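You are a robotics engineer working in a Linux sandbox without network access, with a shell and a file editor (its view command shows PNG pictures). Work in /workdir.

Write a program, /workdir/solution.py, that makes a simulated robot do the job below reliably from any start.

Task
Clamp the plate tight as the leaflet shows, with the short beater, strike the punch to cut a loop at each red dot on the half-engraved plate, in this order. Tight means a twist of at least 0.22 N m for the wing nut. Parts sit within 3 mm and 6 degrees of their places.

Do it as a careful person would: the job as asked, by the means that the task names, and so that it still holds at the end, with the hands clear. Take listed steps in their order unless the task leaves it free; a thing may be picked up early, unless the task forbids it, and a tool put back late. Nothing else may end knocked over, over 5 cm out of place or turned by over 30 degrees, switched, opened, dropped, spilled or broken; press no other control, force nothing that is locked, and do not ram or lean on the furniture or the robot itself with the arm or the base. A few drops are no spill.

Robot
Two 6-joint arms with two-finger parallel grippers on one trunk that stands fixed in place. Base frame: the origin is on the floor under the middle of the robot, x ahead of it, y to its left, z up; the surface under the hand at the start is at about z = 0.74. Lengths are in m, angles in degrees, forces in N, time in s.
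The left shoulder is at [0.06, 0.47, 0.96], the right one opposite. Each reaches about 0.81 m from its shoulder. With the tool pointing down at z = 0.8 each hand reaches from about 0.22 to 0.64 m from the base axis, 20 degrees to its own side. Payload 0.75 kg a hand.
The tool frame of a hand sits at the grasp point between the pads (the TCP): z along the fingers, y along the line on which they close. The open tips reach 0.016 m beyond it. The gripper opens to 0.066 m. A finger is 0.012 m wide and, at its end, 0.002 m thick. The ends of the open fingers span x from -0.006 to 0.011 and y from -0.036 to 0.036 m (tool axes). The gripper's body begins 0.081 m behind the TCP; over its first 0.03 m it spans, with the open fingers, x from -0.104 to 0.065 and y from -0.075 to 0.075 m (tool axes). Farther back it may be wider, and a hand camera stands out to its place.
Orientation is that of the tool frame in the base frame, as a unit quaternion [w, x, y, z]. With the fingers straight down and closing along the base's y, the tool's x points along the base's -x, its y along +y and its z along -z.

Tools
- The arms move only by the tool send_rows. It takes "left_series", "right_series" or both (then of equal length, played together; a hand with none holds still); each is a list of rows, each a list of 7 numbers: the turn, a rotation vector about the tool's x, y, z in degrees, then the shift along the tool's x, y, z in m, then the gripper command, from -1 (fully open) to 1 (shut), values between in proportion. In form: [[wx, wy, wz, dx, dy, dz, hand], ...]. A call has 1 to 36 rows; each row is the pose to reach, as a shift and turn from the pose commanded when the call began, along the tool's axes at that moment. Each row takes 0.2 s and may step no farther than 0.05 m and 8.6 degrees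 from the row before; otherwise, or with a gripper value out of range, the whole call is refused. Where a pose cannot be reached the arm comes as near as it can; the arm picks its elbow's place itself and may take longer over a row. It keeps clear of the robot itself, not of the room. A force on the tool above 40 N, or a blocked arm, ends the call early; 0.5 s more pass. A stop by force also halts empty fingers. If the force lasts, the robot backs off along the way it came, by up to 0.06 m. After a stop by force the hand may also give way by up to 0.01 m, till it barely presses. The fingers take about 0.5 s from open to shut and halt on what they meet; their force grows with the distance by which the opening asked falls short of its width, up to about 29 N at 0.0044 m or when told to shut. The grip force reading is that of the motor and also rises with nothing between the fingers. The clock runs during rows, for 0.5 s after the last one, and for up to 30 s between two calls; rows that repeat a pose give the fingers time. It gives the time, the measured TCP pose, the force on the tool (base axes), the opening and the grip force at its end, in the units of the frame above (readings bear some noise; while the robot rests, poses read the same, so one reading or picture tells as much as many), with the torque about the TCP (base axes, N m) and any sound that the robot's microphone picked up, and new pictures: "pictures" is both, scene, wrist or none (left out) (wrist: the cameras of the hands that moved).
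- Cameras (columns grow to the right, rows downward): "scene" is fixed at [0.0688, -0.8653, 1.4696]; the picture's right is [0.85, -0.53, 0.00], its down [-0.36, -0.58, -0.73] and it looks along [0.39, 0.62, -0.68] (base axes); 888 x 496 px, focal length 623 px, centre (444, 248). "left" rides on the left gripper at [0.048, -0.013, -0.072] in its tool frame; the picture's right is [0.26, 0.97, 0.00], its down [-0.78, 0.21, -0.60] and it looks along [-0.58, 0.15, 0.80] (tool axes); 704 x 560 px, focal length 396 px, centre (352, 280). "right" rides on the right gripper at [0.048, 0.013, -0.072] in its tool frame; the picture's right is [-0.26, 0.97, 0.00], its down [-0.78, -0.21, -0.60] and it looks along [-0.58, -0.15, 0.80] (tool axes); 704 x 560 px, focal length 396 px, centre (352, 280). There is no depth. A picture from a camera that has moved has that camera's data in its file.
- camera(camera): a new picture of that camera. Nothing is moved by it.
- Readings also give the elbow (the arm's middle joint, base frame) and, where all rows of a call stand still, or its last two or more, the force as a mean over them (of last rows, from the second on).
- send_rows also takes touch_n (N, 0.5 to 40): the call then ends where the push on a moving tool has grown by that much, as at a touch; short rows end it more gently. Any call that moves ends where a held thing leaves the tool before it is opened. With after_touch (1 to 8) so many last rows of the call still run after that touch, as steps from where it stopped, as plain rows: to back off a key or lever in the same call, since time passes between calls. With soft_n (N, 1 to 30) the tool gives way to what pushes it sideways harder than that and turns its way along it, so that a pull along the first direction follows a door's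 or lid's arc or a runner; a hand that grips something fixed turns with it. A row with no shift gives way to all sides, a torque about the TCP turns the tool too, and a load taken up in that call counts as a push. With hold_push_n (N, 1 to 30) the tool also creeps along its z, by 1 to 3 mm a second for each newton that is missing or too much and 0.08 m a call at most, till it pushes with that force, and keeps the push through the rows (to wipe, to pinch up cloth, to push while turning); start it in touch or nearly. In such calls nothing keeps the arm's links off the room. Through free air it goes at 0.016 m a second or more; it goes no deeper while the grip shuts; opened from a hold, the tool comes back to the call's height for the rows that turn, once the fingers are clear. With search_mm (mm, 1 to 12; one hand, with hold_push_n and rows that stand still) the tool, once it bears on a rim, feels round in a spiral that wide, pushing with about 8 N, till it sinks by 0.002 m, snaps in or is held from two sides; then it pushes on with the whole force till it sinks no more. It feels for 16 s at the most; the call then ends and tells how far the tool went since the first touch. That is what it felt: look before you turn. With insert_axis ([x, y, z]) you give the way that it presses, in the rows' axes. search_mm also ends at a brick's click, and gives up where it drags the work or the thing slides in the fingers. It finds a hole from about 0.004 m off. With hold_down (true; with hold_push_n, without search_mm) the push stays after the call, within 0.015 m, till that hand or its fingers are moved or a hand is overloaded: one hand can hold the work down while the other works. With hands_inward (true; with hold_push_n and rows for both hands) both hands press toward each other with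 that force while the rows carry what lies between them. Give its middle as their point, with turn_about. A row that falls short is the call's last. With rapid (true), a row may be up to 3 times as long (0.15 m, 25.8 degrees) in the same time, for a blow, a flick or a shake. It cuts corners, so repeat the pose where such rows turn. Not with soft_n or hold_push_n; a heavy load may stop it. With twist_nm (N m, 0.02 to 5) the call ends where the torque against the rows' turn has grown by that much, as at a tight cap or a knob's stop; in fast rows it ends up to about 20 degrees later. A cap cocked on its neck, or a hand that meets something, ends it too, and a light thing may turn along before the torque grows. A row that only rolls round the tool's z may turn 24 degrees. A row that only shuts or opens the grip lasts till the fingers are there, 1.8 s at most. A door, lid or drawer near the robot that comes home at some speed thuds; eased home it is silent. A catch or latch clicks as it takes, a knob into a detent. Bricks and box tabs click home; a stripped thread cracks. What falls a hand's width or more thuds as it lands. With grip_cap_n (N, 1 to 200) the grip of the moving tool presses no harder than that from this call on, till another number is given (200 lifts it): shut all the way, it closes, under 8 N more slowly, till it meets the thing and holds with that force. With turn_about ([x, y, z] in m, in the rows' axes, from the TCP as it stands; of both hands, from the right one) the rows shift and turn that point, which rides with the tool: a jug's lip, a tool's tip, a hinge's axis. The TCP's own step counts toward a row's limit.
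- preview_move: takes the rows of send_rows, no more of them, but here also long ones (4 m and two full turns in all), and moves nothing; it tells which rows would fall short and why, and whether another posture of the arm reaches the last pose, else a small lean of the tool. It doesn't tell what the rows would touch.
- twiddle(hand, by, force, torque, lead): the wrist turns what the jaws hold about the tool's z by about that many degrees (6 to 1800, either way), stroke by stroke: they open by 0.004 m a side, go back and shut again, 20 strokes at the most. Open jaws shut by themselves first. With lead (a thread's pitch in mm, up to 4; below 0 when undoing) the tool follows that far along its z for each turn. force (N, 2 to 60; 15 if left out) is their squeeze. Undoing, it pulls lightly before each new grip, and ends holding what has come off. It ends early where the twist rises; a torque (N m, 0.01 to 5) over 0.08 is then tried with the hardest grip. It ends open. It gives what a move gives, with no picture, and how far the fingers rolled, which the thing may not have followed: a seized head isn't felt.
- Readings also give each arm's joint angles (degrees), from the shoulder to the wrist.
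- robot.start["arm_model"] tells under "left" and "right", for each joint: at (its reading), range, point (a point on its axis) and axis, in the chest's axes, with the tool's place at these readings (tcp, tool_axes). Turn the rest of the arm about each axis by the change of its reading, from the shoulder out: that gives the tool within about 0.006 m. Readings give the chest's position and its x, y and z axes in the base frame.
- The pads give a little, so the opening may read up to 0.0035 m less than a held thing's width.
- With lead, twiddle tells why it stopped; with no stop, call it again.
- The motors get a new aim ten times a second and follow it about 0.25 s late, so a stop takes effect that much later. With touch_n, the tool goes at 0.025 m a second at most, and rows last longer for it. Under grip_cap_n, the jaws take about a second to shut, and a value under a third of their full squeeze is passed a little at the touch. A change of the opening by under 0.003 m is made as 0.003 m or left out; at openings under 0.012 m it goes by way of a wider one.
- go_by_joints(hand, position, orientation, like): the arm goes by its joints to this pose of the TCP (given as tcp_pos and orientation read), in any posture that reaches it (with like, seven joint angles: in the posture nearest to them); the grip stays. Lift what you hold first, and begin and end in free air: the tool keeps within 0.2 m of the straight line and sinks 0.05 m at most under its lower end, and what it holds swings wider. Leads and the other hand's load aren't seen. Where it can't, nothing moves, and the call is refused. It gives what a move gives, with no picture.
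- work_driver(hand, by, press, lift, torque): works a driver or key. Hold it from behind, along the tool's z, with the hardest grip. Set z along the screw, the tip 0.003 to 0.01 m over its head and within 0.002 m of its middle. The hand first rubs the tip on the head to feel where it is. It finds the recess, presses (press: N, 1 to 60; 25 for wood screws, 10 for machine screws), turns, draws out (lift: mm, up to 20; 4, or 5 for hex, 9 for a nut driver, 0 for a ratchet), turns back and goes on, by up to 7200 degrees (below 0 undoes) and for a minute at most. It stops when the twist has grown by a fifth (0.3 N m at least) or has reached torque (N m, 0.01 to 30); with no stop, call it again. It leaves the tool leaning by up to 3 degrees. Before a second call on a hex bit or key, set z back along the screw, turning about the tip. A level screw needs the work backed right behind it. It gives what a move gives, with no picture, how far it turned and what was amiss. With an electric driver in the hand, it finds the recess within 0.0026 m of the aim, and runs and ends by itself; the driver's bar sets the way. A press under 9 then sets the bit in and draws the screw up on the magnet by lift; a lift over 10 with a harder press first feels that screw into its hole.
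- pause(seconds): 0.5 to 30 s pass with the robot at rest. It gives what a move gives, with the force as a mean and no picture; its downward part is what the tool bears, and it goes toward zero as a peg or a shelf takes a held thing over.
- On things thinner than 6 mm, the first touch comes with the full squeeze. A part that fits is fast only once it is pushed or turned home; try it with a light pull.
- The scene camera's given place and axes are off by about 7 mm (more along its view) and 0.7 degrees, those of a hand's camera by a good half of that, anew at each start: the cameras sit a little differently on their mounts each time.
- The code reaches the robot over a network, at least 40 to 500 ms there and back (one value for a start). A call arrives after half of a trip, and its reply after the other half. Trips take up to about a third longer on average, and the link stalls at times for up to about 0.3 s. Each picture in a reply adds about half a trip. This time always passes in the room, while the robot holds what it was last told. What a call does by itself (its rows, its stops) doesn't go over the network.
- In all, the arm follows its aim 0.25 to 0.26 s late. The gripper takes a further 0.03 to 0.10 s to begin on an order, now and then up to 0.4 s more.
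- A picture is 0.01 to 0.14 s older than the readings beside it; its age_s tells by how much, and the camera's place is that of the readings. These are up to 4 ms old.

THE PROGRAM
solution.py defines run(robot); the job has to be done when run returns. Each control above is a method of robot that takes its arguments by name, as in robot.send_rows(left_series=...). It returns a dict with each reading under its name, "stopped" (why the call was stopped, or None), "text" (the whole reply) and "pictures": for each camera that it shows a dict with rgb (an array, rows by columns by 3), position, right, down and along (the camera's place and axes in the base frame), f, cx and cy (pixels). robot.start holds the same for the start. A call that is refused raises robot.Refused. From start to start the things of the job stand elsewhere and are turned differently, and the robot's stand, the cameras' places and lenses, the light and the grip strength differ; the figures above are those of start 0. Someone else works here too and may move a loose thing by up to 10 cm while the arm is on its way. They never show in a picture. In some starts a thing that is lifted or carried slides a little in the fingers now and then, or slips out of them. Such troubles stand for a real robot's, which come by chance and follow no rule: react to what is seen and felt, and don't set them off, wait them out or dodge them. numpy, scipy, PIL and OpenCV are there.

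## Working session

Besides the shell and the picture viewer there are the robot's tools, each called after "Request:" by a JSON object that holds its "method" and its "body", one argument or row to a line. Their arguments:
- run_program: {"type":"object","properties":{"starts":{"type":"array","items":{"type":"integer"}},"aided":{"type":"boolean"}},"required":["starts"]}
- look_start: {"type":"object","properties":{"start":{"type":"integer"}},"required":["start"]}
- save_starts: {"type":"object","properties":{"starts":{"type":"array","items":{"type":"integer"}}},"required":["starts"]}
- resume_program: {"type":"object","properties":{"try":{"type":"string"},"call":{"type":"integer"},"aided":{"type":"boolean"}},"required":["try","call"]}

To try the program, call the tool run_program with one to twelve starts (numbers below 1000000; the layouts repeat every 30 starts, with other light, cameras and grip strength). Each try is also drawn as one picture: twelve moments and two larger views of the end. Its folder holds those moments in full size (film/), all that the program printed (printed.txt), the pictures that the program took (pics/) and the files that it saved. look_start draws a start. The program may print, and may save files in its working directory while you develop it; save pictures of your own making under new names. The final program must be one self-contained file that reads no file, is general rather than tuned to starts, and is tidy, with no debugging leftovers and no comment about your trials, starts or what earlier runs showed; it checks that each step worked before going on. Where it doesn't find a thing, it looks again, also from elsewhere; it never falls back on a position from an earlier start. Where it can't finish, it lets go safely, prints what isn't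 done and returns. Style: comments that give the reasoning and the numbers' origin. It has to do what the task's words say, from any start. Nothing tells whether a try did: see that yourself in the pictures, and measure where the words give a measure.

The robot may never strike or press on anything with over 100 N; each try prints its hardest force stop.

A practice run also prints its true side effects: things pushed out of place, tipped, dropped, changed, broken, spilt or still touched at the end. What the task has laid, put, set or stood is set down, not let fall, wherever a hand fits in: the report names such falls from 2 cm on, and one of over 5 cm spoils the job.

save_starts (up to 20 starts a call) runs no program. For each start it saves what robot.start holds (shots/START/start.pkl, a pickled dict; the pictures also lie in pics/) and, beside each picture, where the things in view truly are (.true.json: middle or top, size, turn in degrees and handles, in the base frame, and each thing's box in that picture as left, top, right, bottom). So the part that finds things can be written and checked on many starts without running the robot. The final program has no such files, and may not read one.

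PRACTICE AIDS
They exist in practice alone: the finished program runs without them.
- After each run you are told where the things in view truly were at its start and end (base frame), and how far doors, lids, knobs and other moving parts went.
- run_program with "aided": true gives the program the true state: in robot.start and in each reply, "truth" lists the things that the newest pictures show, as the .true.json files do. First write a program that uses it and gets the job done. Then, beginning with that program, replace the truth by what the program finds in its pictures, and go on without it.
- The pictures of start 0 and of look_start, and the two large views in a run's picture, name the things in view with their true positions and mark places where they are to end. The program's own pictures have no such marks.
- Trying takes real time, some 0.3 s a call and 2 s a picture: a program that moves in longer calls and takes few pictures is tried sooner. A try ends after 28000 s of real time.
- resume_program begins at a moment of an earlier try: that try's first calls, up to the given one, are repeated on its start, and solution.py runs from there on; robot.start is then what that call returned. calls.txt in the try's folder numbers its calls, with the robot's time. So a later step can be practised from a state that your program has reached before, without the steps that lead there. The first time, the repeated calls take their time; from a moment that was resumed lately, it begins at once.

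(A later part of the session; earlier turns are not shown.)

```bash
cd /workdir; cat src/30_vision.py src/40_arm.py
```

```text
# ----------------------------------------------------------------------------------------------
# Fitting shapes to pictures
# ----------------------------------------------------------------------------------------------

def features(colours):
    """Lightness, redness and yellowness as log ratios, so that the light's strength drops out."""
    c = np.log(colours + 10)
    return np.stack([c.mean(-1), c[..., 0] - c[..., 1], c[..., 1] - c[..., 2]], -1)


def sample(image, uv):
    """The image at pixel positions of any array shape."""
    flat = uv.reshape(-1, 2).astype(np.float32)
    rows = np.resize(flat, (len(flat) // 1000 + 1, 1000, 2))
    values = cv2.remap(image, rows[..., 0], rows[..., 1], cv2.INTER_LINEAR, borderMode=cv2.BORDER_REPLICATE)
    return values.reshape(rows.shape[0] * 1000, -1)[:len(flat)].reshape(uv.shape[:-1] + image.shape[2:])


class View:
    """A picture from a hand camera, with the arm's state when it was taken."""

    def __init__(self, arm, picture):
        self.arm, self.motors, self.opening = arm, arm.motors.copy(), arm.opening
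        self.image = cv2.GaussianBlur(picture["rgb"].astype(np.float32), (0, 0), 0.6)
        light = features(self.image)[..., 0]
        self.grain = np.median(abs(light - cv2.GaussianBlur(light, (0, 0), 2))[light > np.median(light)])
        self.f = picture["f"]
        self.centre = np.array([picture["cx"], picture["cy"]]) - 0.5     # pixels count from their middles
        self.locate()

    def locate(self):
        """Takes the camera's place from the arm's latest calibration."""
        self.tool = fk(self.arm.side, self.motors + self.arm.offsets)
        self.camera = self.tool @ self.arm.mount

    def project(self, points):
        v = (points - pos(self.camera)) @ self.camera[:3, :3]
        return v[..., :2] / np.maximum(v[..., 2:], 0.005) * self.f + self.centre

    def inside(self, uv, border=0.0):
        size = np.array(self.image.shape[1::-1])
        return ((uv > border) & (uv < size - 1 - border)).all(-1)

    def on_plane(self, uv, z):
        """Where the rays through these pixels meet the level plane at height z."""
        d = (np.asarray(uv, float) - self.centre) / self.f
        rays = np.concatenate([d, np.ones(d.shape[:-1] + (1,))], -1) @ self.camera[:3, :3].T
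        return pos(self.camera) + rays * ((z - pos(self.camera)[2]) / np.minimum(rays[..., 2:], -1e-3))

    def fingers(self):
        return [(SLIM_FINGER, self.tool @ T) for T in both_fingers(self.opening)]

    def hidden(self, points, others=(), margin=1.5 * MM):
        """Which points lie behind the camera's own fingers or behind other (solid, pose) pairs."""
        hidden = np.zeros(len(points), bool)
        for solid, T in self.fingers() + list(others):
            back = inv(T)
            hidden |= solid.hides(apply(back, pos(self.camera)[None])[0], apply(back, points), margin)
        return hidden

    def runs_across(self, uv, normals):
        """Whether the picture changes along the normals there, and not so much sideways."""
        spots = uv[:, None] + np.array([[-1], [0], [1]]) * normals[:, None]
        changes = [(features(sample(self.image, spots + way[:, None]))
                    - features(sample(self.image, spots - way[:, None]))) ** 2
                   for way in (1.5 * normals, 1.5 * normals[:, ::-1] * [1, -1])]
        return changes[0].sum((1, 2)) > 3 * changes[1].sum((1, 2))

    def find_edges(self, uv, normals, contrasts, reach):
        """Along each normal, the offset in pixels of the best edge within reach, and its strength."""
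        t = np.arange(-reach - 2.5, reach + 2.51, 0.5)
        line = uv[:, None] + t[:, None] * normals[:, None]
        along = (normals[:, ::-1] * [1, -1])[:, None]
        profile = sum(sample(self.image, line + s * along) for s in (-1, 0, 1)) / 3
        F = features(profile)
        step = (F[:, 1:-9] + F[:, 3:-7] - F[:, 7:-3] - F[:, 9:-1]) / 2
        # Where no contrast is known any step counts, less the gentle slope of a shadow round it.
        slope = (F[:, :-10] + F[:, 1:-9] - F[:, 3:-7] - F[:, 2:-8]
                 + F[:, 7:-3] + F[:, 8:-2] - F[:, 9:-1] - F[:, 10:]) / 2
        strength = np.where(contrasts.any(1)[:, None], (step * contrasts[:, None]).sum(-1),
                            np.linalg.norm((step - 0.5 * slope) * [1.5, 1.5, 1], axis=-1))
        t = t[5:-5]
        best = np.argmax(strength * (1 - 0.4 * (t / reach) ** 2), 1)
        k = np.arange(len(best))
        # The logarithm would pull an edge to its dark side, so the plain colours place it.
        window = profile[k[:, None], best[:, None] + np.arange(1, 10)]
        fall = np.einsum("nkc,nc->nk", window[:, :-1] - window[:, 1:], window[:, 0] - window[:, -1])
        fall = np.maximum(fall, 0) ** 2
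        fine = fall @ (np.arange(8) - 3.5) * 0.5 / (fall.sum(1) + 1e-9)
        return t[best] + fine, strength[k, best]


def outline(view, shape, T, spacing=4.0):
    """Points on a shape's edges as a view sees it: in its own frame, with normals and contrasts."""
    eye = apply(inv(T), pos(view.camera)[None])[0]
    found = []
    for solid in shape.outlined:
        uv = view.project(apply(T, solid.corners))
        a = cv2.convexHull(uv.astype(np.float32), returnPoints=False)[:, 0]
        b = np.roll(a, -1)
        length = np.linalg.norm(uv[b] - uv[a], axis=1)
        ends = np.cumsum(length)
        s = np.arange(0, ends[-1], max(spacing, ends[-1] / 150))
        k = np.searchsorted(ends, s, side="right")
        part = (1 - (ends[k] - s) / length[k])[:, None]
        points = solid.corners[a[k]] * (1 - part) + solid.corners[b[k]] * part
        normals = unit((uv[b] - uv[a])[k][:, ::-1] * [1, -1])
        normals *= np.sign(((uv[a[k]] - uv.mean(0)) * normals).sum(1))[:, None]
        keep = np.ones(len(points), bool)
        for other in shape.solids:
            if other is not solid:
                # Outlines of one material merge, so there the solid behind counts too.
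                merge = other.contrast == solid.contrast
                keep &= ~other.hides(eye, eye + (points - eye) * (2 if merge else 0.99), 0.2 * MM)
        found.append((points[keep], normals[keep], solid.contrast))
    for rim in shape.rims:
        if (eye - rim.centre)[2] * rim.facing <= 0:
            continue
        pixels = 2 * np.pi * rim.radius * view.f / np.linalg.norm(eye - rim.centre)
        out = circle(1, 0, n=int(np.clip(pixels / spacing, 12, 200)))
        points = rim.centre + rim.radius * out
        toward = (unit(eye - points) * out).sum(1)
        keep = {"near": toward > 0.03, "far": toward < -0.03, "all": toward > -2}[rim.half]
        for solid in shape.solids:
            if solid.depth(rim.centre) > MM or rim.radius > 0.1:
                keep &= ~solid.hides(eye, eye + (points - eye) * 0.98, 0.2 * MM)
        uv = view.project(apply(T, points))
        normals = unit((np.roll(uv, 1, 0) - np.roll(uv, -1, 0))[:, ::-1] * [1, -1])
        normals *= np.sign(((view.project(apply(T, points + 1e-4 * out)) - uv) * normals).sum(1))[:, None]
        found.append((points[keep], normals[keep], rim.contrast))
    return (np.concatenate([p for p, _, _ in found]), np.concatenate([n for _, n, _ in found]),
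            np.concatenate([np.tile(c or (0, 0, 0), (len(p), 1)) for p, _, c in found]))


class Fit:
    """A fitted pose; `match` is the share of the `count` expected edge points that were found."""

    def __init__(self, pose, match, count, information):
        self.pose, self.match, self.count, self.information = pose, match, count, information


def freedom(shifts, turns, axes=np.eye(4)):
    """How far a fit may stray from its guess (mm, degrees, along some axes), as an information matrix."""
    A = np.kron(np.eye(2), axes[:3, :3])
    return A @ np.diag(np.r_[np.array(shifts) * MM, np.radians(turns)] ** -2.0) @ A.T


def fit_shape(views, shape, guess, prior, reaches=(12, 8, 5, 3, 3), others=(), start=None):
    """Moves a shape from a guessed pose till its outline lies on the edges in the views."""
    T = (guess if start is None else start).copy()
    match, count, H = 0.0, 0, prior
    for reach in reaches:
        pairs, count = [], 0
        for view in views:
            points, normals, contrasts = outline(view, shape, T)
            uv = view.project(apply(T, points))
            seen = view.inside(uv, 4)
            seen[seen] = ~view.hidden(apply(T, points[seen]), others)
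            if seen.sum() >= 4:
                offsets, strength = view.find_edges(uv[seen], normals[seen], contrasts[seen], reach)
                # Bare steel on the grey table gives the faintest edges; grain stays under this.
                edge = strength > np.where(contrasts[seen].any(1), 0.12, np.clip(14 * view.grain, 0.06, 0.12))
                target = uv[seen] + offsets[:, None] * normals[seen]
                edge &= contrasts[seen].any(1) | view.runs_across(target, normals[seen])
                pairs.append((view, points[seen][edge], normals[seen][edge], target[edge]))
                count += seen.sum()
        if not pairs:
            return Fit(T, 0.0, 0, prior)
        for _ in range(4):
            residual, slopes = [], []
            for view, points, normals, target in pairs:
                P = apply(T, points)
                v = (P - pos(view.camera)) @ view.camera[:3, :3]
                g = np.c_[normals, -(normals * v[:, :2]).sum(1) / v[:, 2]] * (view.f / v[:, 2:])
                g = g @ view.camera[:3, :3].T
                residual.append(((view.project(P) - target) * normals).sum(1))
                slopes.append(np.c_[g, np.cross(P - pos(T), g)])
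            residual, slopes = np.concatenate(residual), np.concatenate(slopes)
            # Neighbouring points share their errors, so they count with three times their scatter.
            scatter = max(0.5, reach / 5)
            weight = 1 / (1 + (residual / scatter) ** 2) / (3 * scatter) ** 2
            H = slopes.T * weight @ slopes + prior
            strayed = np.r_[pos(T) - pos(guess), untwist(T @ inv(guess))[3:]]
            step = -np.linalg.solve(H, slopes.T * weight @ residual + prior @ strayed)
            T = about(pos(T), twist(step)) @ T
        match = (abs(residual) < shape.blur).sum() / count
    return Fit(T, match, count, H)


class Chart:
    """A level plane as a grid, onto which views are laid so that searches are in metres."""

    def __init__(self, low, high, z, cell):
        x, y = (np.arange(a, b, cell) for a, b in zip(low, high))
        self.points = np.stack(np.broadcast_arrays(x[:, None], y[None], z), -1)
        self.cell = cell

    def lay(self, view, others=()):
        """The view's features on the grid, and where the grid is in sight."""
        uv = view.project(self.points)
        clear = np.ones(view.image.shape[:2], np.float32)
        for k, (solid, T) in enumerate(view.fingers() + list(others)):
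            corners = apply(T, solid.corners)
            if ((corners - pos(view.camera)) @ view.camera[:3, 2]).min() > 0 or k < 2:
                hull = cv2.convexHull(np.clip(view.project(corners), -3000, 3000).astype(np.int32))
                cv2.fillConvexPoly(clear, hull, 0)
                cv2.polylines(clear, [hull], True, 0, 13 if k < 2 else 5)
        return features(sample(view.image, uv)), (sample(clear, uv) > 0.99) & view.inside(uv, 2)

    def band(self, values, seen, inner, outer):
        """Mean of the values seen between two radii (mm) round each cell, and the share seen."""
        n = int(outer * MM / self.cell) + 1
        r = np.hypot(*np.mgrid[-n:n + 1, -n:n + 1]) * self.cell / MM
        kernel = ((r >= inner) & (r <= outer)).astype(np.float32)
        total, share = (cv2.filter2D(a.astype(np.float32), -1, kernel / kernel.sum(),
                                     borderType=cv2.BORDER_CONSTANT) for a in (values * seen, seen))
        return total / np.maximum(share, 0.05), share

    def peak(self, score):
        return self.points[np.unravel_index(np.argmax(score), score.shape)]


# ----------------------------------------------------------------------------------------------
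# Moving an arm. Plans are in true joint angles; the motors read these less the calibrated
# offsets, and are commanded that much further as their friction will hold them back.
# ----------------------------------------------------------------------------------------------

def quaternion_pose(p, q):
    T = shift(p)
    T[:3, :3] = Rotation.from_quat([*q[1:], q[0]]).as_matrix()
    return T


class Arm:
    def __init__(self, robot, side):
        self.robot, self.side = robot, side
        self.offsets = np.zeros(6)
        self.hold, self.load = None, 0.0        # what is in the hand, and its mass in kg
        self.grip = -1.0
        self.busy = False                       # holds something while the other arm works
        self.learned = np.zeros((2, 6))         # lag beyond the model, going up and going down
        self.read(robot.start)
        picture = robot.start["pictures"][side]
        camera = shift(picture["position"])
        axes = np.array([picture[k] for k in ("right", "down", "along")]).T
        camera[:3, :3] = Rotation.from_matrix(axes).as_matrix()
        self.nominal_mount = inv(self.reported) @ camera
        self.mount = self.nominal_mount.copy()
        self.rebase(self.reported, self.motors)

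    def rebase(self, command, command_q):
        self.command, self.command_q = command, command_q.copy()
        self.aim = command_q + self.offsets     # the posture that the command is meant to give
        self.way = np.zeros(6)                  # the way each joint last went

    # -- readings --

    def read(self, reply):
        self.reply, s = reply, self.side
        self.reported = quaternion_pose(reply[s + "_tcp_pos"], reply[s + "_orientation"])
        self.opening, self.force = reply[s + "_gripper_width"], np.array(reply[s + "_ft_force"])
        self.twist = self.reported[:3, 2] @ reply[s + "_ft_torque"]     # N m about the fingers' axis
        # The angles are rounded to 0.1 degrees, which is 1 mm at the tool; the pose refines them.
        q = np.delete(reply[s + "_joint angles"], 2) * JOINT_SIGN[s]
        T = fk(s, q)
        miss = np.r_[pos(self.reported) - pos(T), untwist(self.reported @ inv(T))[3:]]
        weight = 1 / np.array([1e-4] * 3 + [1e-3] * 3)
        J = jacobian(s, q) * weight[:, None]
        self.motors = q + np.linalg.solve(J.T @ J + np.eye(6) / 0.05 ** 2, J.T @ (miss * weight))

    @property
    def q(self):
        return self.motors + self.offsets

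    @property
    def tool(self):
        return fk(self.side, self.q)

    def look(self):
        """A picture with the arm at rest."""
        self.view = View(self, self.send([self.command], pictures="wrist")["pictures"][self.side])
        return self.view

    # -- commands --

    def sync(self, q):
        """Goes to a posture by an absolute command; rows are relative, so this anchors them."""
        T = fk(self.side, q - self.offsets)
        x, y, z, w = Rotation.from_matrix(T[:3, :3]).as_quat().tolist()
        like = np.insert(q * JOINT_SIGN[self.side], 2, 0).tolist()
        self.read(self.robot.go_by_joints(hand=self.side, position=pos(T).tolist(),
                                          orientation=[w, x, y, z], like=like))
        self.rebase(T, q - self.offsets)

    def send(self, poses, **options):
        """Commands these poses, one a row, in as many calls as it takes."""
        for first in range(0, len(poses), 36):
            batch = poses[first:first + 36]
            steps = untwist(inv(self.command) @ np.array(batch))
            rows = np.c_[np.degrees(steps[:, 3:]), steps[:, :3], np.full(len(batch), self.grip)]
            self.read(self.robot.send_rows(**{self.side + "_series": rows.tolist()}, **options))
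            if self.reply["stopped"]:
                # After a stop the robot takes the measured pose as its command.
                self.rebase(self.reported, self.motors)
                trouble = Lost if "left the tool" in self.reply["stopped"] else Stopped
                raise trouble(self.reply["stopped"])
            self.command = batch[-1]
        return self.reply

    def lag(self, q, way):
        """Degrees by which each motor comes to rest off its command, going one way or the other.

        Measured in slow moves through free air; it grows with the torque that a joint bears.
        """
        g = gravity_torque(self.side, q, self.load)
        up = [-0.13, 0.085 * g[1] - 0.4, -0.15, 0.5 * g[3] - 0.15, 0.5 * g[4] - 0.1, -0.1]
        down = [0.15, 0.24 * g[1] + 0.6, 0.15 * g[2], 0.5 * g[3] + 0.15, 0.5 * g[4] + 0.28, 0.1]
        return np.where(way > 0, up + self.learned[0], down + self.learned[1])

    def drive(self, q, path, speed, hold=1, **options):
        """Commands the way from posture q through others, at so many metres a row at the most."""
        command_q, way, poses = self.command_q, self.way, [self.command]
        for goal in path:
            change = goal - q
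            moves = abs(change) > 0.03          # a third of an encoder step
            way = np.where(moves, np.sign(change), way)
            span = np.linalg.norm(pos(fk(self.side, q)) - pos(fk(self.side, goal)))
            rows = int(np.ceil(max(span / speed, abs(change).max() / speed / 400, 1)))
            for k in range(1, rows + 1):
                via = q + change * k / rows
                aim = np.where(moves, via - self.offsets - self.lag(via, way), command_q)
                # A row may step 0.05 m and 8.6 degrees, or 24 if it only rolls; a rapid one thrice that.
                span, most = untwist(inv(poses[-1]) @ fk(self.side, aim)), 8.2 if moves[:5].any() else 23
                share = max(np.linalg.norm(span[:3]) / 0.047, np.degrees(np.linalg.norm(span[3:])) / most)
                n = int(share / (3 if options.get("rapid") else 1)) + 1
                poses += [fk(self.side, command_q + (aim - command_q) * i / n) for i in range(1, n + 1)]
                command_q = aim
            q = np.where(moves, goal, q)
        self.send(poses[1:] + poses[-1:] * hold, **options)
        self.command_q, self.way, self.aim = command_q, way, q

    def follow(self, path, speed=0.04, **options):
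        """Moves through postures in free air."""
        leg = path[-1] - ([self.q] + list(path))[-2]
        self.drive(self.q, path, speed, **options)
        # Only slow last legs show the friction; fast ones overshoot.
        if speed <= 0.015:
            miss = np.clip(self.q - self.aim, -0.5, 0.5) * (abs(leg) > 0.4) * 0.35
            self.learned = np.clip(self.learned + [miss * (self.way > 0), miss * (self.way < 0)], -0.8, 0.8)

    def ease(self, path, speed=0.004, **options):
        """Slow moves in or near contact. They go on from the last aim and not from the readings,
        so the soft joints give way to what the hand meets."""
        self.drive(self.aim, path, speed, **options)

    def relax(self):
        """Takes the strain off whatever the hand touches: the joints are told to stay where they are."""
        q = self.q
        self.command_q = self.motors - (self.lag(q, np.ones(6)) + self.lag(q, -np.ones(6))) / 2
        self.send([fk(self.side, self.command_q)])
        self.aim, self.way = q, np.zeros(6)

    def stir(self, radius):
        """Draws a small level circle with waist and wrist, while shoulder and elbow keep their push."""
        share = np.array([0.3, 0, 0, 1, 1, 0])
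        steer = share[:, None] * np.linalg.pinv(jacobian(self.side, self.aim)[:2] * share)
        middle = self.aim
        self.ease([middle + steer @ polar(radius, a) for a in range(0, 361, 45)] + [middle], 0.01)

    def dipped(self, q, depth):
        """The posture in which the shoulder alone has taken the tool down by so much."""
        return q + np.array([0, depth / -jacobian(self.side, q)[2, 1], 0, 0, 0, 0])

    def descend(self, landing, beyond=0.0, speed=0.003):
        """Comes down to a posture by the shoulder, and is told to go `beyond` it. Small steps first
        take up the friction, which varies by several millimetres; the rest is then followed exactly."""
        start, drop = self.tool[2, 3], self.tool[2, 3] - fk(self.side, landing)[2, 3]
        self.drive(self.q, [self.dipped(self.q, 2.5 * MM)], speed)
        for _ in range(6):
            if start - self.tool[2, 3] > MM:
                break
            self.ease([self.dipped(self.aim, 2.5 * MM)], speed)
        self.ease([self.dipped(self.aim, max(drop - start + self.tool[2, 3], 0) + beyond)], speed)

    def line_up(self, T, height, point=np.zeros(3), tolerance=0.6 * MM):
        """Gets ready to come down onto a pose by the shoulder alone; gives the posture down there.

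        The shoulder moves smoothly, but the other joints stick and then jump by half a degree,
        some 2 mm at the tool. So they are set beforehand: the wrist is drawn back and brought up
        again till the shoulder's arc takes `point` (tool frame) through its place.
        """
        hover = self.dipped(posture(self.side, T, self.q, point), -height)
        change = np.where(abs(hover - self.q) > [0.3, 0.15, 0.7, 2, 2, 2], hover - self.q, 0)
        if change.any():
            self.follow([self.q + change], 0.01)
        for attempt in range(8):
            landing = posture(self.side, T, self.q, point, keep=(0, 2, 3, 4, 5))
            miss = np.linalg.norm(pos((fk(self.side, landing) - T) @ shift(point)))
            change = (posture(self.side, T, self.q, point, keep=(0, 2)) - self.q) * [0, 0, 0, 1, 1, 1]
            if attempt == 7 or (miss < tolerance * (1 + attempt / 6) and abs(change).max() < 1):
                dbg("line_up", attempt, miss * 1e3)
                return landing
            moves = abs(change) > [1, 1, 1, 0.1, 0.1, 0.4]
            self.follow([self.q + (change - 1.1) * moves, self.q + change * moves], 0.008)

    def line(self, start, end, step=0.015, **how):
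        """Postures along a straight line between two tool poses, without the first."""
        span = np.r_[pos(end) - pos(start), untwist(end @ inv(start))[3:]]
        n = int(max(np.linalg.norm(span[:3]) / step, np.degrees(np.linalg.norm(span[3:])) / 10)) + 1
        path = [self.q]
        for k in range(1, n + 1):
            path.append(posture(self.side, about(pos(start), twist(span * k / n)) @ start, path[-1], **how))
        return path[1:]

    def rise(self, height, speed=0.012):
        self.follow(self.line(self.tool, shift(height * EZ) @ self.tool, 0.01), speed)

    def open_to(self, opening):
        """Sets the fingers' opening for the moves that follow."""
        self.grip = float(np.clip(1 - 2 * opening / MAX_OPENING, -1, 1))

    def set_grip(self, opening, **options):
        """Opens or shuts the fingers with the arm at rest."""
        self.open_to(opening)
        self.send([self.command] * 3, **options)
```

```bash
cd /workdir; cat src/50_calib.py src/55_search.py
```

```text
# ----------------------------------------------------------------------------------------------
# Calibration. The block is fixed and its shape is known, so each picture of it tells where the
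# camera truly is. Constant joint offsets and a shifted camera mount explain that to 0.3 mm.
# ----------------------------------------------------------------------------------------------

BLOCK_TOP = TABLE + BLOCK_HEIGHT * MM


def spot_block(view, near=None):
    """Finds the block in one view by its brown disc, pale middle ring and brass sockets."""
    low, high = ((0.15, -0.45), (0.85, 0.45)) if near is None else (near[:2] - 0.22, near[:2] + 0.22)
    chart = Chart(low, high, BLOCK_TOP + 4 * MM, 2 * MM)
    F, seen = chart.lay(view)
    ring, ring_seen = chart.band(F[..., 0], seen, 29, 50)
    wood = np.maximum(chart.band(F[..., 0], seen, 0, 22)[0], chart.band(F[..., 0], seen, 57, 75)[0])
    disc, disc_seen = chart.band(F[..., 1], seen, 60, 145)
    brown = disc - chart.band(F[..., 1], seen, 158, 180)[0]
    score = np.minimum(ring - wood, 0.7) + 2 * brown - (ring_seen < 0.5) - (disc_seen < 0.3)
    if score.max() < 0.4:
        return None
    centre = chart.peak(score) * [1, 1, 0] + BLOCK_TOP * EZ
    yaws = np.arange(-60, 60, 1.5)
    rims = np.concatenate([circle(11, SOCKET_HEIGHT, polar(SOCKET_CIRCLE, a), 16) for a in STATIONS]) * MM
    brass = cv2.GaussianBlur(features(view.image) @ np.array([0.2, -0.5, 1], np.float32), (0, 0), 4)
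    yaw = yaws[sample(brass, view.project(apply(shift(centre) @ turn(2, yaws), rims))).mean(1).argmax()]
    guess = shift(centre) @ turn(2, yaw)
    fit = fit_shape([view], BLOCK, guess, freedom([15] * 3, [4] * 3), (18, 14, 10, 6, 4, 3, 3))
    return fit if fit.match > 0.6 and fit.count > 120 else None


def spot_fingers(views):
    """Where the camera sits on the hand, from the open fingers' outline: the mount and its weights.

    The fingers stay put from view to view, so the mean of the views shows them on a plain ground.
    """
    view = copy.copy(views[0])
    view.image, view.camera = np.mean([v.image for v in views], 0), view.arm.nominal_mount
    edges = np.concatenate([np.linspace(a, b, 16) for a, b in FINGER_EDGES]) * MM
    ways = np.repeat([np.subtract(b, a) for a, b in FINGER_EDGES], 16, 0) * MM / 50
    points, ahead = (np.concatenate([apply(T, edges + sign * k * ways) for T, sign in
                                     zip(both_fingers(view.opening), (1, -1))]) for k in (0, 1))
    normals = unit((view.project(points) - view.project(ahead))[:, ::-1] * [1, -1])
    light = cv2.GaussianBlur(features(view.image)[..., 0], (0, 0), 1.5)
    shifts = np.mgrid[-10:11, -10:11, -12:13].reshape(3, -1).T * MM
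    uv = view.project(points + shifts[:, None])
    steps = np.clip(sample(light, uv + 2 * normals) - sample(light, uv - 2 * normals), -0.2, 0.4)
    x = np.r_[shifts[(steps * view.inside(uv)).mean(1).argmax()], 0, 0, 0]
    sizes = np.r_[[4 * MM] * 3, np.radians([0.25] * 3)]
    for reach in (6, 4, 3):
        uv = view.project(apply(twist(x), points))
        offsets, strength = view.find_edges(uv, normals, np.tile(SLIM_FINGER.contrast, (len(uv), 1)), reach)
        found = (strength > 0.15) & view.inside(uv, 5)

        def misses(x):
            gap = ((view.project(apply(twist(x), points)) - uv) * normals).sum(1) - offsets
            return np.r_[gap[found] / 0.5, x / sizes]

        result = least_squares(misses, x, loss="cauchy", x_scale=sizes)
        x = result.x
    if (abs(result.fun[:-6]) < 1).sum() < 0.6 * len(points):
        return None
    return inv(twist(x)) @ view.camera, np.linalg.cholesky(result.jac.T @ result.jac).T / 2


class Calibration:
    def __init__(self, arms):
        self.arms = arms
        self.sightings = []                     # (side, motors, block as the camera saw it, weights)
        self.mounts = {}                        # side: (mount from the fingers' outline, weights)
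        self.block = None
        self.x = np.zeros(4 + 12 * len(arms))

    def add(self, view, fit):
        # The encoders' steps of 0.09 degrees blur each camera pose by about 0.4 mm and 0.08 degrees.
        spread = inv(fit.information) + inv(freedom([0.4] * 3, [0.08] * 3))
        self.sightings.append((view.arm.side, view.motors, inv(view.camera) @ fit.pose,
                               np.linalg.cholesky(inv(spread)).T))
        if self.block is None:
            self.x[:4] = *pos(fit.pose)[:2], BLOCK_TOP, heading(fit.pose[:3, 0])
        self.solve()

    def unpack(self, x):
        arms = {}
        for k, (side, arm) in enumerate(self.arms.items()):
            own = x[4 + 12 * k:16 + 12 * k]
            arms[side] = own[:6], twist(np.r_[own[6:9] * MM, np.radians(own[9:])]) @ arm.nominal_mount
        return shift(x[:3]) @ turn(2, x[3]), arms

    def solve(self):
        # Expected sizes: offsets of the three big joints, of the wrist, mount shift (mm) and turn.
        sizes = np.tile([0.3] * 3 + [2.5] * 3 + [4] * 3 + [0.25] * 3, len(self.arms))
        groups = {side: [np.array(c) for c in zip(*[s[1:] for s in self.sightings if s[0] == side])]
                  for side in self.arms}

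        def misses(x):
            block, arms = self.unpack(x)
            out = [x[4:] / sizes, [(x[2] - BLOCK_TOP) / (0.5 * MM)]]
            out += [weights @ untwist(mount @ inv(arms[side][1])) for side, (mount, weights) in self.mounts.items()]
            for side, group in groups.items():
                if group:
                    motors, seen, weights = group
                    T = fk(side, motors + arms[side][0]) @ arms[side][1] @ seen
                    miss = np.c_[pos(T) - pos(block), untwist(T @ inv(block))[:, 3:]]
                    out.append(np.einsum("nij,nj->ni", weights, miss).ravel())
            return np.concatenate(out)

        result = least_squares(misses, self.x, loss="soft_l1", f_scale=2, x_scale=np.r_[[MM] * 3, 0.2, sizes])
        self.x, self.misfit = result.x, np.sqrt(np.mean(result.fun ** 2))
        self.block, arms = self.unpack(self.x)
        for side, arm in self.arms.items():
            arm.offsets, arm.mount = arms[side]


def viewpoint(arm, target, distance, yaw, pitch, lean=0.0):
    """Tool pose whose camera has a target above the middle of its picture, clear of the fingers."""
    axes = turn(2, yaw) @ turn(0, lean) @ pointing(0, pitch)
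    sight = arm.mount @ shift(distance * unit(np.array([0, -0.15 if arm.grip < -0.5 else -0.38, 1])))
    return shift(target - pos(axes @ sight)) @ axes


# ----------------------------------------------------------------------------------------------
# Finding things. Views are laid onto one level chart; there a coloured thing shows as its
# footprint and a metal one as the circle of its top. Each likely spot is then put to the test
# by fitting the thing's shape to the views.
# ----------------------------------------------------------------------------------------------

def worktop(block):
    """Corners of the table up to the leaflet's back; the block is screwed down on its middle line."""
    return pos(block)[:2] + np.array([[-0.22, -0.615], [0.38, 0.615]])


def resting(shape, T=np.eye(4)):
    """The turn T, with the shape's middle over the origin and its lowest point at height zero."""
    T = shift(-apply(T, shape.middle[None])[0]) @ T
    return shift(0, 0, -apply(T, shape.corners)[:, 2].min()) @ T


class Look:
    """How a sort of thing is recognised.

    `colour`: its redness and yellowness over the table's, and their spread (none for bare metal);
    `period`: the turn after which it looks the same; `rests`: the ways it lies on a level top.
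    """

    def __init__(self, count, shape, colour, period, *rests):
        self.count, self.shape, self.colour, self.period = count, shape, colour, period
        self.rests = [resting(shape, T) for T in rests or [np.eye(4)]]


LOOKS = {
    "stand": Look(1, STAND, (0.15, 0.26, 0.06), 0),
    "ring": Look(1, RING, (0.41, 0.36, 0.08), 0),
    "plate": Look(1, PLATE, None, 360),
    "beater": Look(1, BEATER, (0.26, 0.05, 0.09), 360),
    "strap": Look(3, STRAP, (-0.41, -0.43, 0.16), 180),
    "nut": Look(3, NUT, (0.18, 0.55, 0.16), 360, turn(0, 110), np.eye(4)),
    "anvil": Look(1, ANVIL, None, 0),
    "post": Look(3, POST, None, 0),
}


def correlate(values, kernel):
    return cv2.filter2D(values.astype(np.float32), -1, kernel.astype(np.float32), borderType=cv2.BORDER_CONSTANT)


def footprint(shape, T, cell):
    """A kernel that is positive under a shape and negative in a strip round it, each part summing to one."""
    n = int((shape.radius + 12 * MM) / cell)
    x, y = np.mgrid[-n:n + 1, -n:n + 1] * cell
    under = sum(solid.roof(T, x, y) for solid in shape.solids) > 0
    if shape.hollow and not shape.hollow[1]:
        under &= np.hypot(x, y) > shape.hollow[0] * MM
    away = cv2.distanceTransform((~under).astype(np.uint8), cv2.DIST_L2, 3) * cell
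    strip = (away > 4 * MM) & (away < 12 * MM)
    return under / under.sum() - 0.7 * strip / strip.sum()


def mosaic(chart, views, others, measure):
    """The mean over the views of some measure of their features, with zero where none sees the chart."""
    total, weight = 0, 0.01
    for view in views:
        F, seen = chart.lay(view, others)
        if seen.any():
            total, weight = total + measure(F - view.arm.table_colour) * seen, weight + seen
    return total / weight + np.zeros(chart.points.shape[:2])


def edge_directions(F):
    """Edges as complex numbers of twice their normal's angle, so that either contrast adds up."""
    F = cv2.GaussianBlur(F, (0, 0), 0.7) * [1, 2, 1.5]
    g = np.gradient(F, axis=0) + 1j * np.gradient(F, axis=1)
    return (g ** 2).sum(-1) / ((abs(g) ** 2).sum(-1) + 0.035 ** 2)


def likely_spots(views, look, rest, area, level, others):
    """Poses where a thing may lie in one way, the likeliest first."""
    height, margin = apply(rest, look.shape.corners)[:, 2].max(), np.array([[-0.02], [0.02]])
    if look.colour:
        chart = Chart(*area + margin, level + 0.7 * height, 2 * MM)
        like = mosaic(chart, views, others,
                      lambda F: np.exp(-0.5 * ((F[..., 1:] - look.colour[:2]) ** 2).sum(-1) / look.colour[2] ** 2))
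        yaws = np.arange(0, look.period, 10) if look.period else [0]
        scores = np.array([correlate(like, footprint(look.shape, turn(2, yaw) @ rest, chart.cell)) for yaw in yaws])
    else:
        chart, yaws = Chart(*area + margin, level + height - 0.5 * MM, 1.25 * MM), [0]
        edges = mosaic(chart, views, others, edge_directions)
        n = int(look.shape.radius / chart.cell) + 3
        x, y = np.mgrid[-n:n + 1, -n:n + 1] * chart.cell
        ring = np.exp(-0.5 * ((np.hypot(x, y) - look.shape.corners[:, 0].max()) / MM) ** 2)
        kernel = ring / ring.sum() * np.exp(2j * np.arctan2(y, x))
        scores = 1.5 * (correlate(edges.real, kernel.real) + correlate(edges.imag, kernel.imag))[None]
    score = scores.max(0) * ((chart.points[..., :2] > area[0]) & (chart.points[..., :2] < area[1])).all(-1)
    while score.max() > 0.12:
        at = np.unravel_index(np.argmax(score), score.shape)
        spot = chart.points[at]
        yield shift(spot[0], spot[1], level) @ turn(2, yaws[scores[:, at[0], at[1]].argmax()]) @ rest, score.max()
        score[np.linalg.norm(chart.points - spot, axis=-1) < min(look.shape.radius, 0.04)] = 0


def clearest(views, shape, T, others, count=3):
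    """The few views that show most of a thing."""
    def worth(view):
        points = apply(T, shape.corners[::len(shape.corners) // 24 + 1])
        shown = (view.inside(view.project(points), 4) & ~view.hidden(points, others)).mean()
        return max(shown - 0.3, 0) / np.linalg.norm(pos(view.camera) - points.mean(0))
    worths = np.array([worth(view) for view in views])
    return [views[k] for k in np.argsort(-worths)[:count] if worths[k] > 0]


def dots_heading(views, T):
    """The turn of a plate about its middle that brings its three dots onto the reddest spots."""
    turns = np.arange(0, 360, 2.0)
    dots = np.array([[*polar(DOT_CIRCLE, a), PLATE_FLOOR] for a in DOT_ANGLES]) * MM
    points = apply(T @ turn(2, turns), dots).reshape(-1, 3)
    score = np.zeros(len(turns))
    for view in views:
        uv = view.project(points)
        red = cv2.dilate(features(view.image)[..., 1] - view.arm.table_colour[1], np.ones((7, 7)))
        score += (np.clip(sample(red, uv) - 0.35, -0.1, 0.3) * (view.inside(uv) & ~view.hidden(points))).reshape(-1, 3).sum(1)
    return turns[np.argmax(np.convolve(np.r_[score[-1], score, score[0]], np.ones(3), "valid"))], score.max()


def examine(views, name, guess, others):
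    """The best fit of a thing near a guessed pose."""
    look = LOOKS[name]
    views = clearest(views, look.shape, guess, others)
    if not views:
        return Fit(guess, 0.0, 0, None)
    prior = freedom([8, 8, 1.5], [0.5, 0.5, 15 if look.period else 0.01])
    reach = 7 * MM * views[0].f / np.linalg.norm(pos(views[0].camera) - pos(guess))
    reaches = np.round(np.geomspace(reach, 3, 5))
    middle = apply(guess, look.shape.middle[None])[0]
    if name == "plate":
        guess = fit_shape(views, look.shape, guess, prior, reaches, others).pose
        heading_, seen = dots_heading(views, guess)
        guess = guess @ turn(2, heading_)
        if seen < 0.3:
            return Fit(guess, 0.0, 0, None)
    elif name in ("nut", "beater"):
        # Their footprints say little about which way round they lie.
        starts = about(middle, turn(2, np.arange(0, 360, 30 if name == "nut" else 180))) @ guess
        guess = max((fit_shape(views[:2], look.shape, T, prior, reaches[::2], others) for T in starts),
                    key=lambda fit: fit.match).pose
    fit = fit_shape(views, look.shape, guess, prior, reaches, others)
    # Far from the block the views disagree by a millimetre or two, so each is judged on its own.
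    near = freedom([1.5] * 3, [0.5, 0.5, 2])
    fit.match = np.mean([fit_shape([view], look.shape, fit.pose, near, (5, 3), others).match for view in views])
    return fit


def search(views, name, standing, count, area, level=TABLE):
    """Up to `count` things of one sort that are not among those known to be standing there."""
    look = LOOKS[name]
    others = [(solid, T) for shape, T in standing for solid in shape.solids
              if apply(T, solid.corners)[:, 2].max() > level + 2 * MM]
    found = []
    for rest in look.rests:
        tried = 0
        for guess, score in likely_spots(views, look, rest, area, level, others):
            middle = apply(guess, look.shape.middle[None])[0]
            core = np.array([middle, [*middle[:2], level + 6 * MM]])
            if any(solid.depth(apply(inv(T), core)).min() < 4 * MM for solid, T in others):
                continue
            found.append(examine(views, name, guess, others))
            found[-1].score = score
            tried += 1
            if tried >= count + (8 if name == "post" else 2):
                break
    best = []
    for fit in sorted(found, key=lambda fit: -fit.match - 0.4 * fit.score):
        middle = pos(fit.pose @ shift(look.shape.middle))
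        if fit.match > 0.3 and all(np.linalg.norm(middle - pos(f.pose @ shift(look.shape.middle))) > 0.016 for f in best):
            best.append(fit)
    return best[:count]


def table_colour(views, block):
    """The table's features as one camera shows them; most of what is round the block is table."""
    chart = Chart(*worktop(block), TABLE, 0.01)
    beside = np.linalg.norm(chart.points - pos(block), axis=-1) > BLOCK.radius + 0.02
    return np.median(np.concatenate([F[seen & beside] for F, seen in map(chart.lay, views)]), 0)


def spot_leaflet(views, block):
    """The leaflet, which leans on a stand behind the block, by its white lower edge."""
    chart = Chart(pos(block)[:2] + (0.1, -0.42), pos(block)[:2] + (0.38, 0.42), TABLE + 4 * MM, 2 * MM)
    white = mosaic(chart, views, [(solid, block) for solid in BLOCK.solids],
                   lambda F: np.clip(F[..., 0] / 0.45, 0, 1) * (abs(F[..., 1] + 0.03) < 0.1) - 0.5)
    cells = np.stack(np.broadcast_arrays(*np.mgrid[-125:126, -125:126], 0), -1) * 2.0
    yaws, scores = np.arange(-24, 24.1, 1.5), []
    for yaw in yaws:
        x, y = np.moveaxis(cells @ turn(2, yaw)[:3, :3], -1, 0)[:2]
        kernel = (abs(x) < 20) * (abs(y) < 240) * np.where((x > 0) & (abs(y) < 210), 1, -1)
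        scores.append(correlate(white, kernel / abs(kernel).sum()))
    k = np.argmax(np.max(scores, (1, 2)))
    return shift(*chart.peak(scores[k])[:2], TABLE) @ turn(2, yaws[k]) if scores[k].max() > 0.1 else None
```

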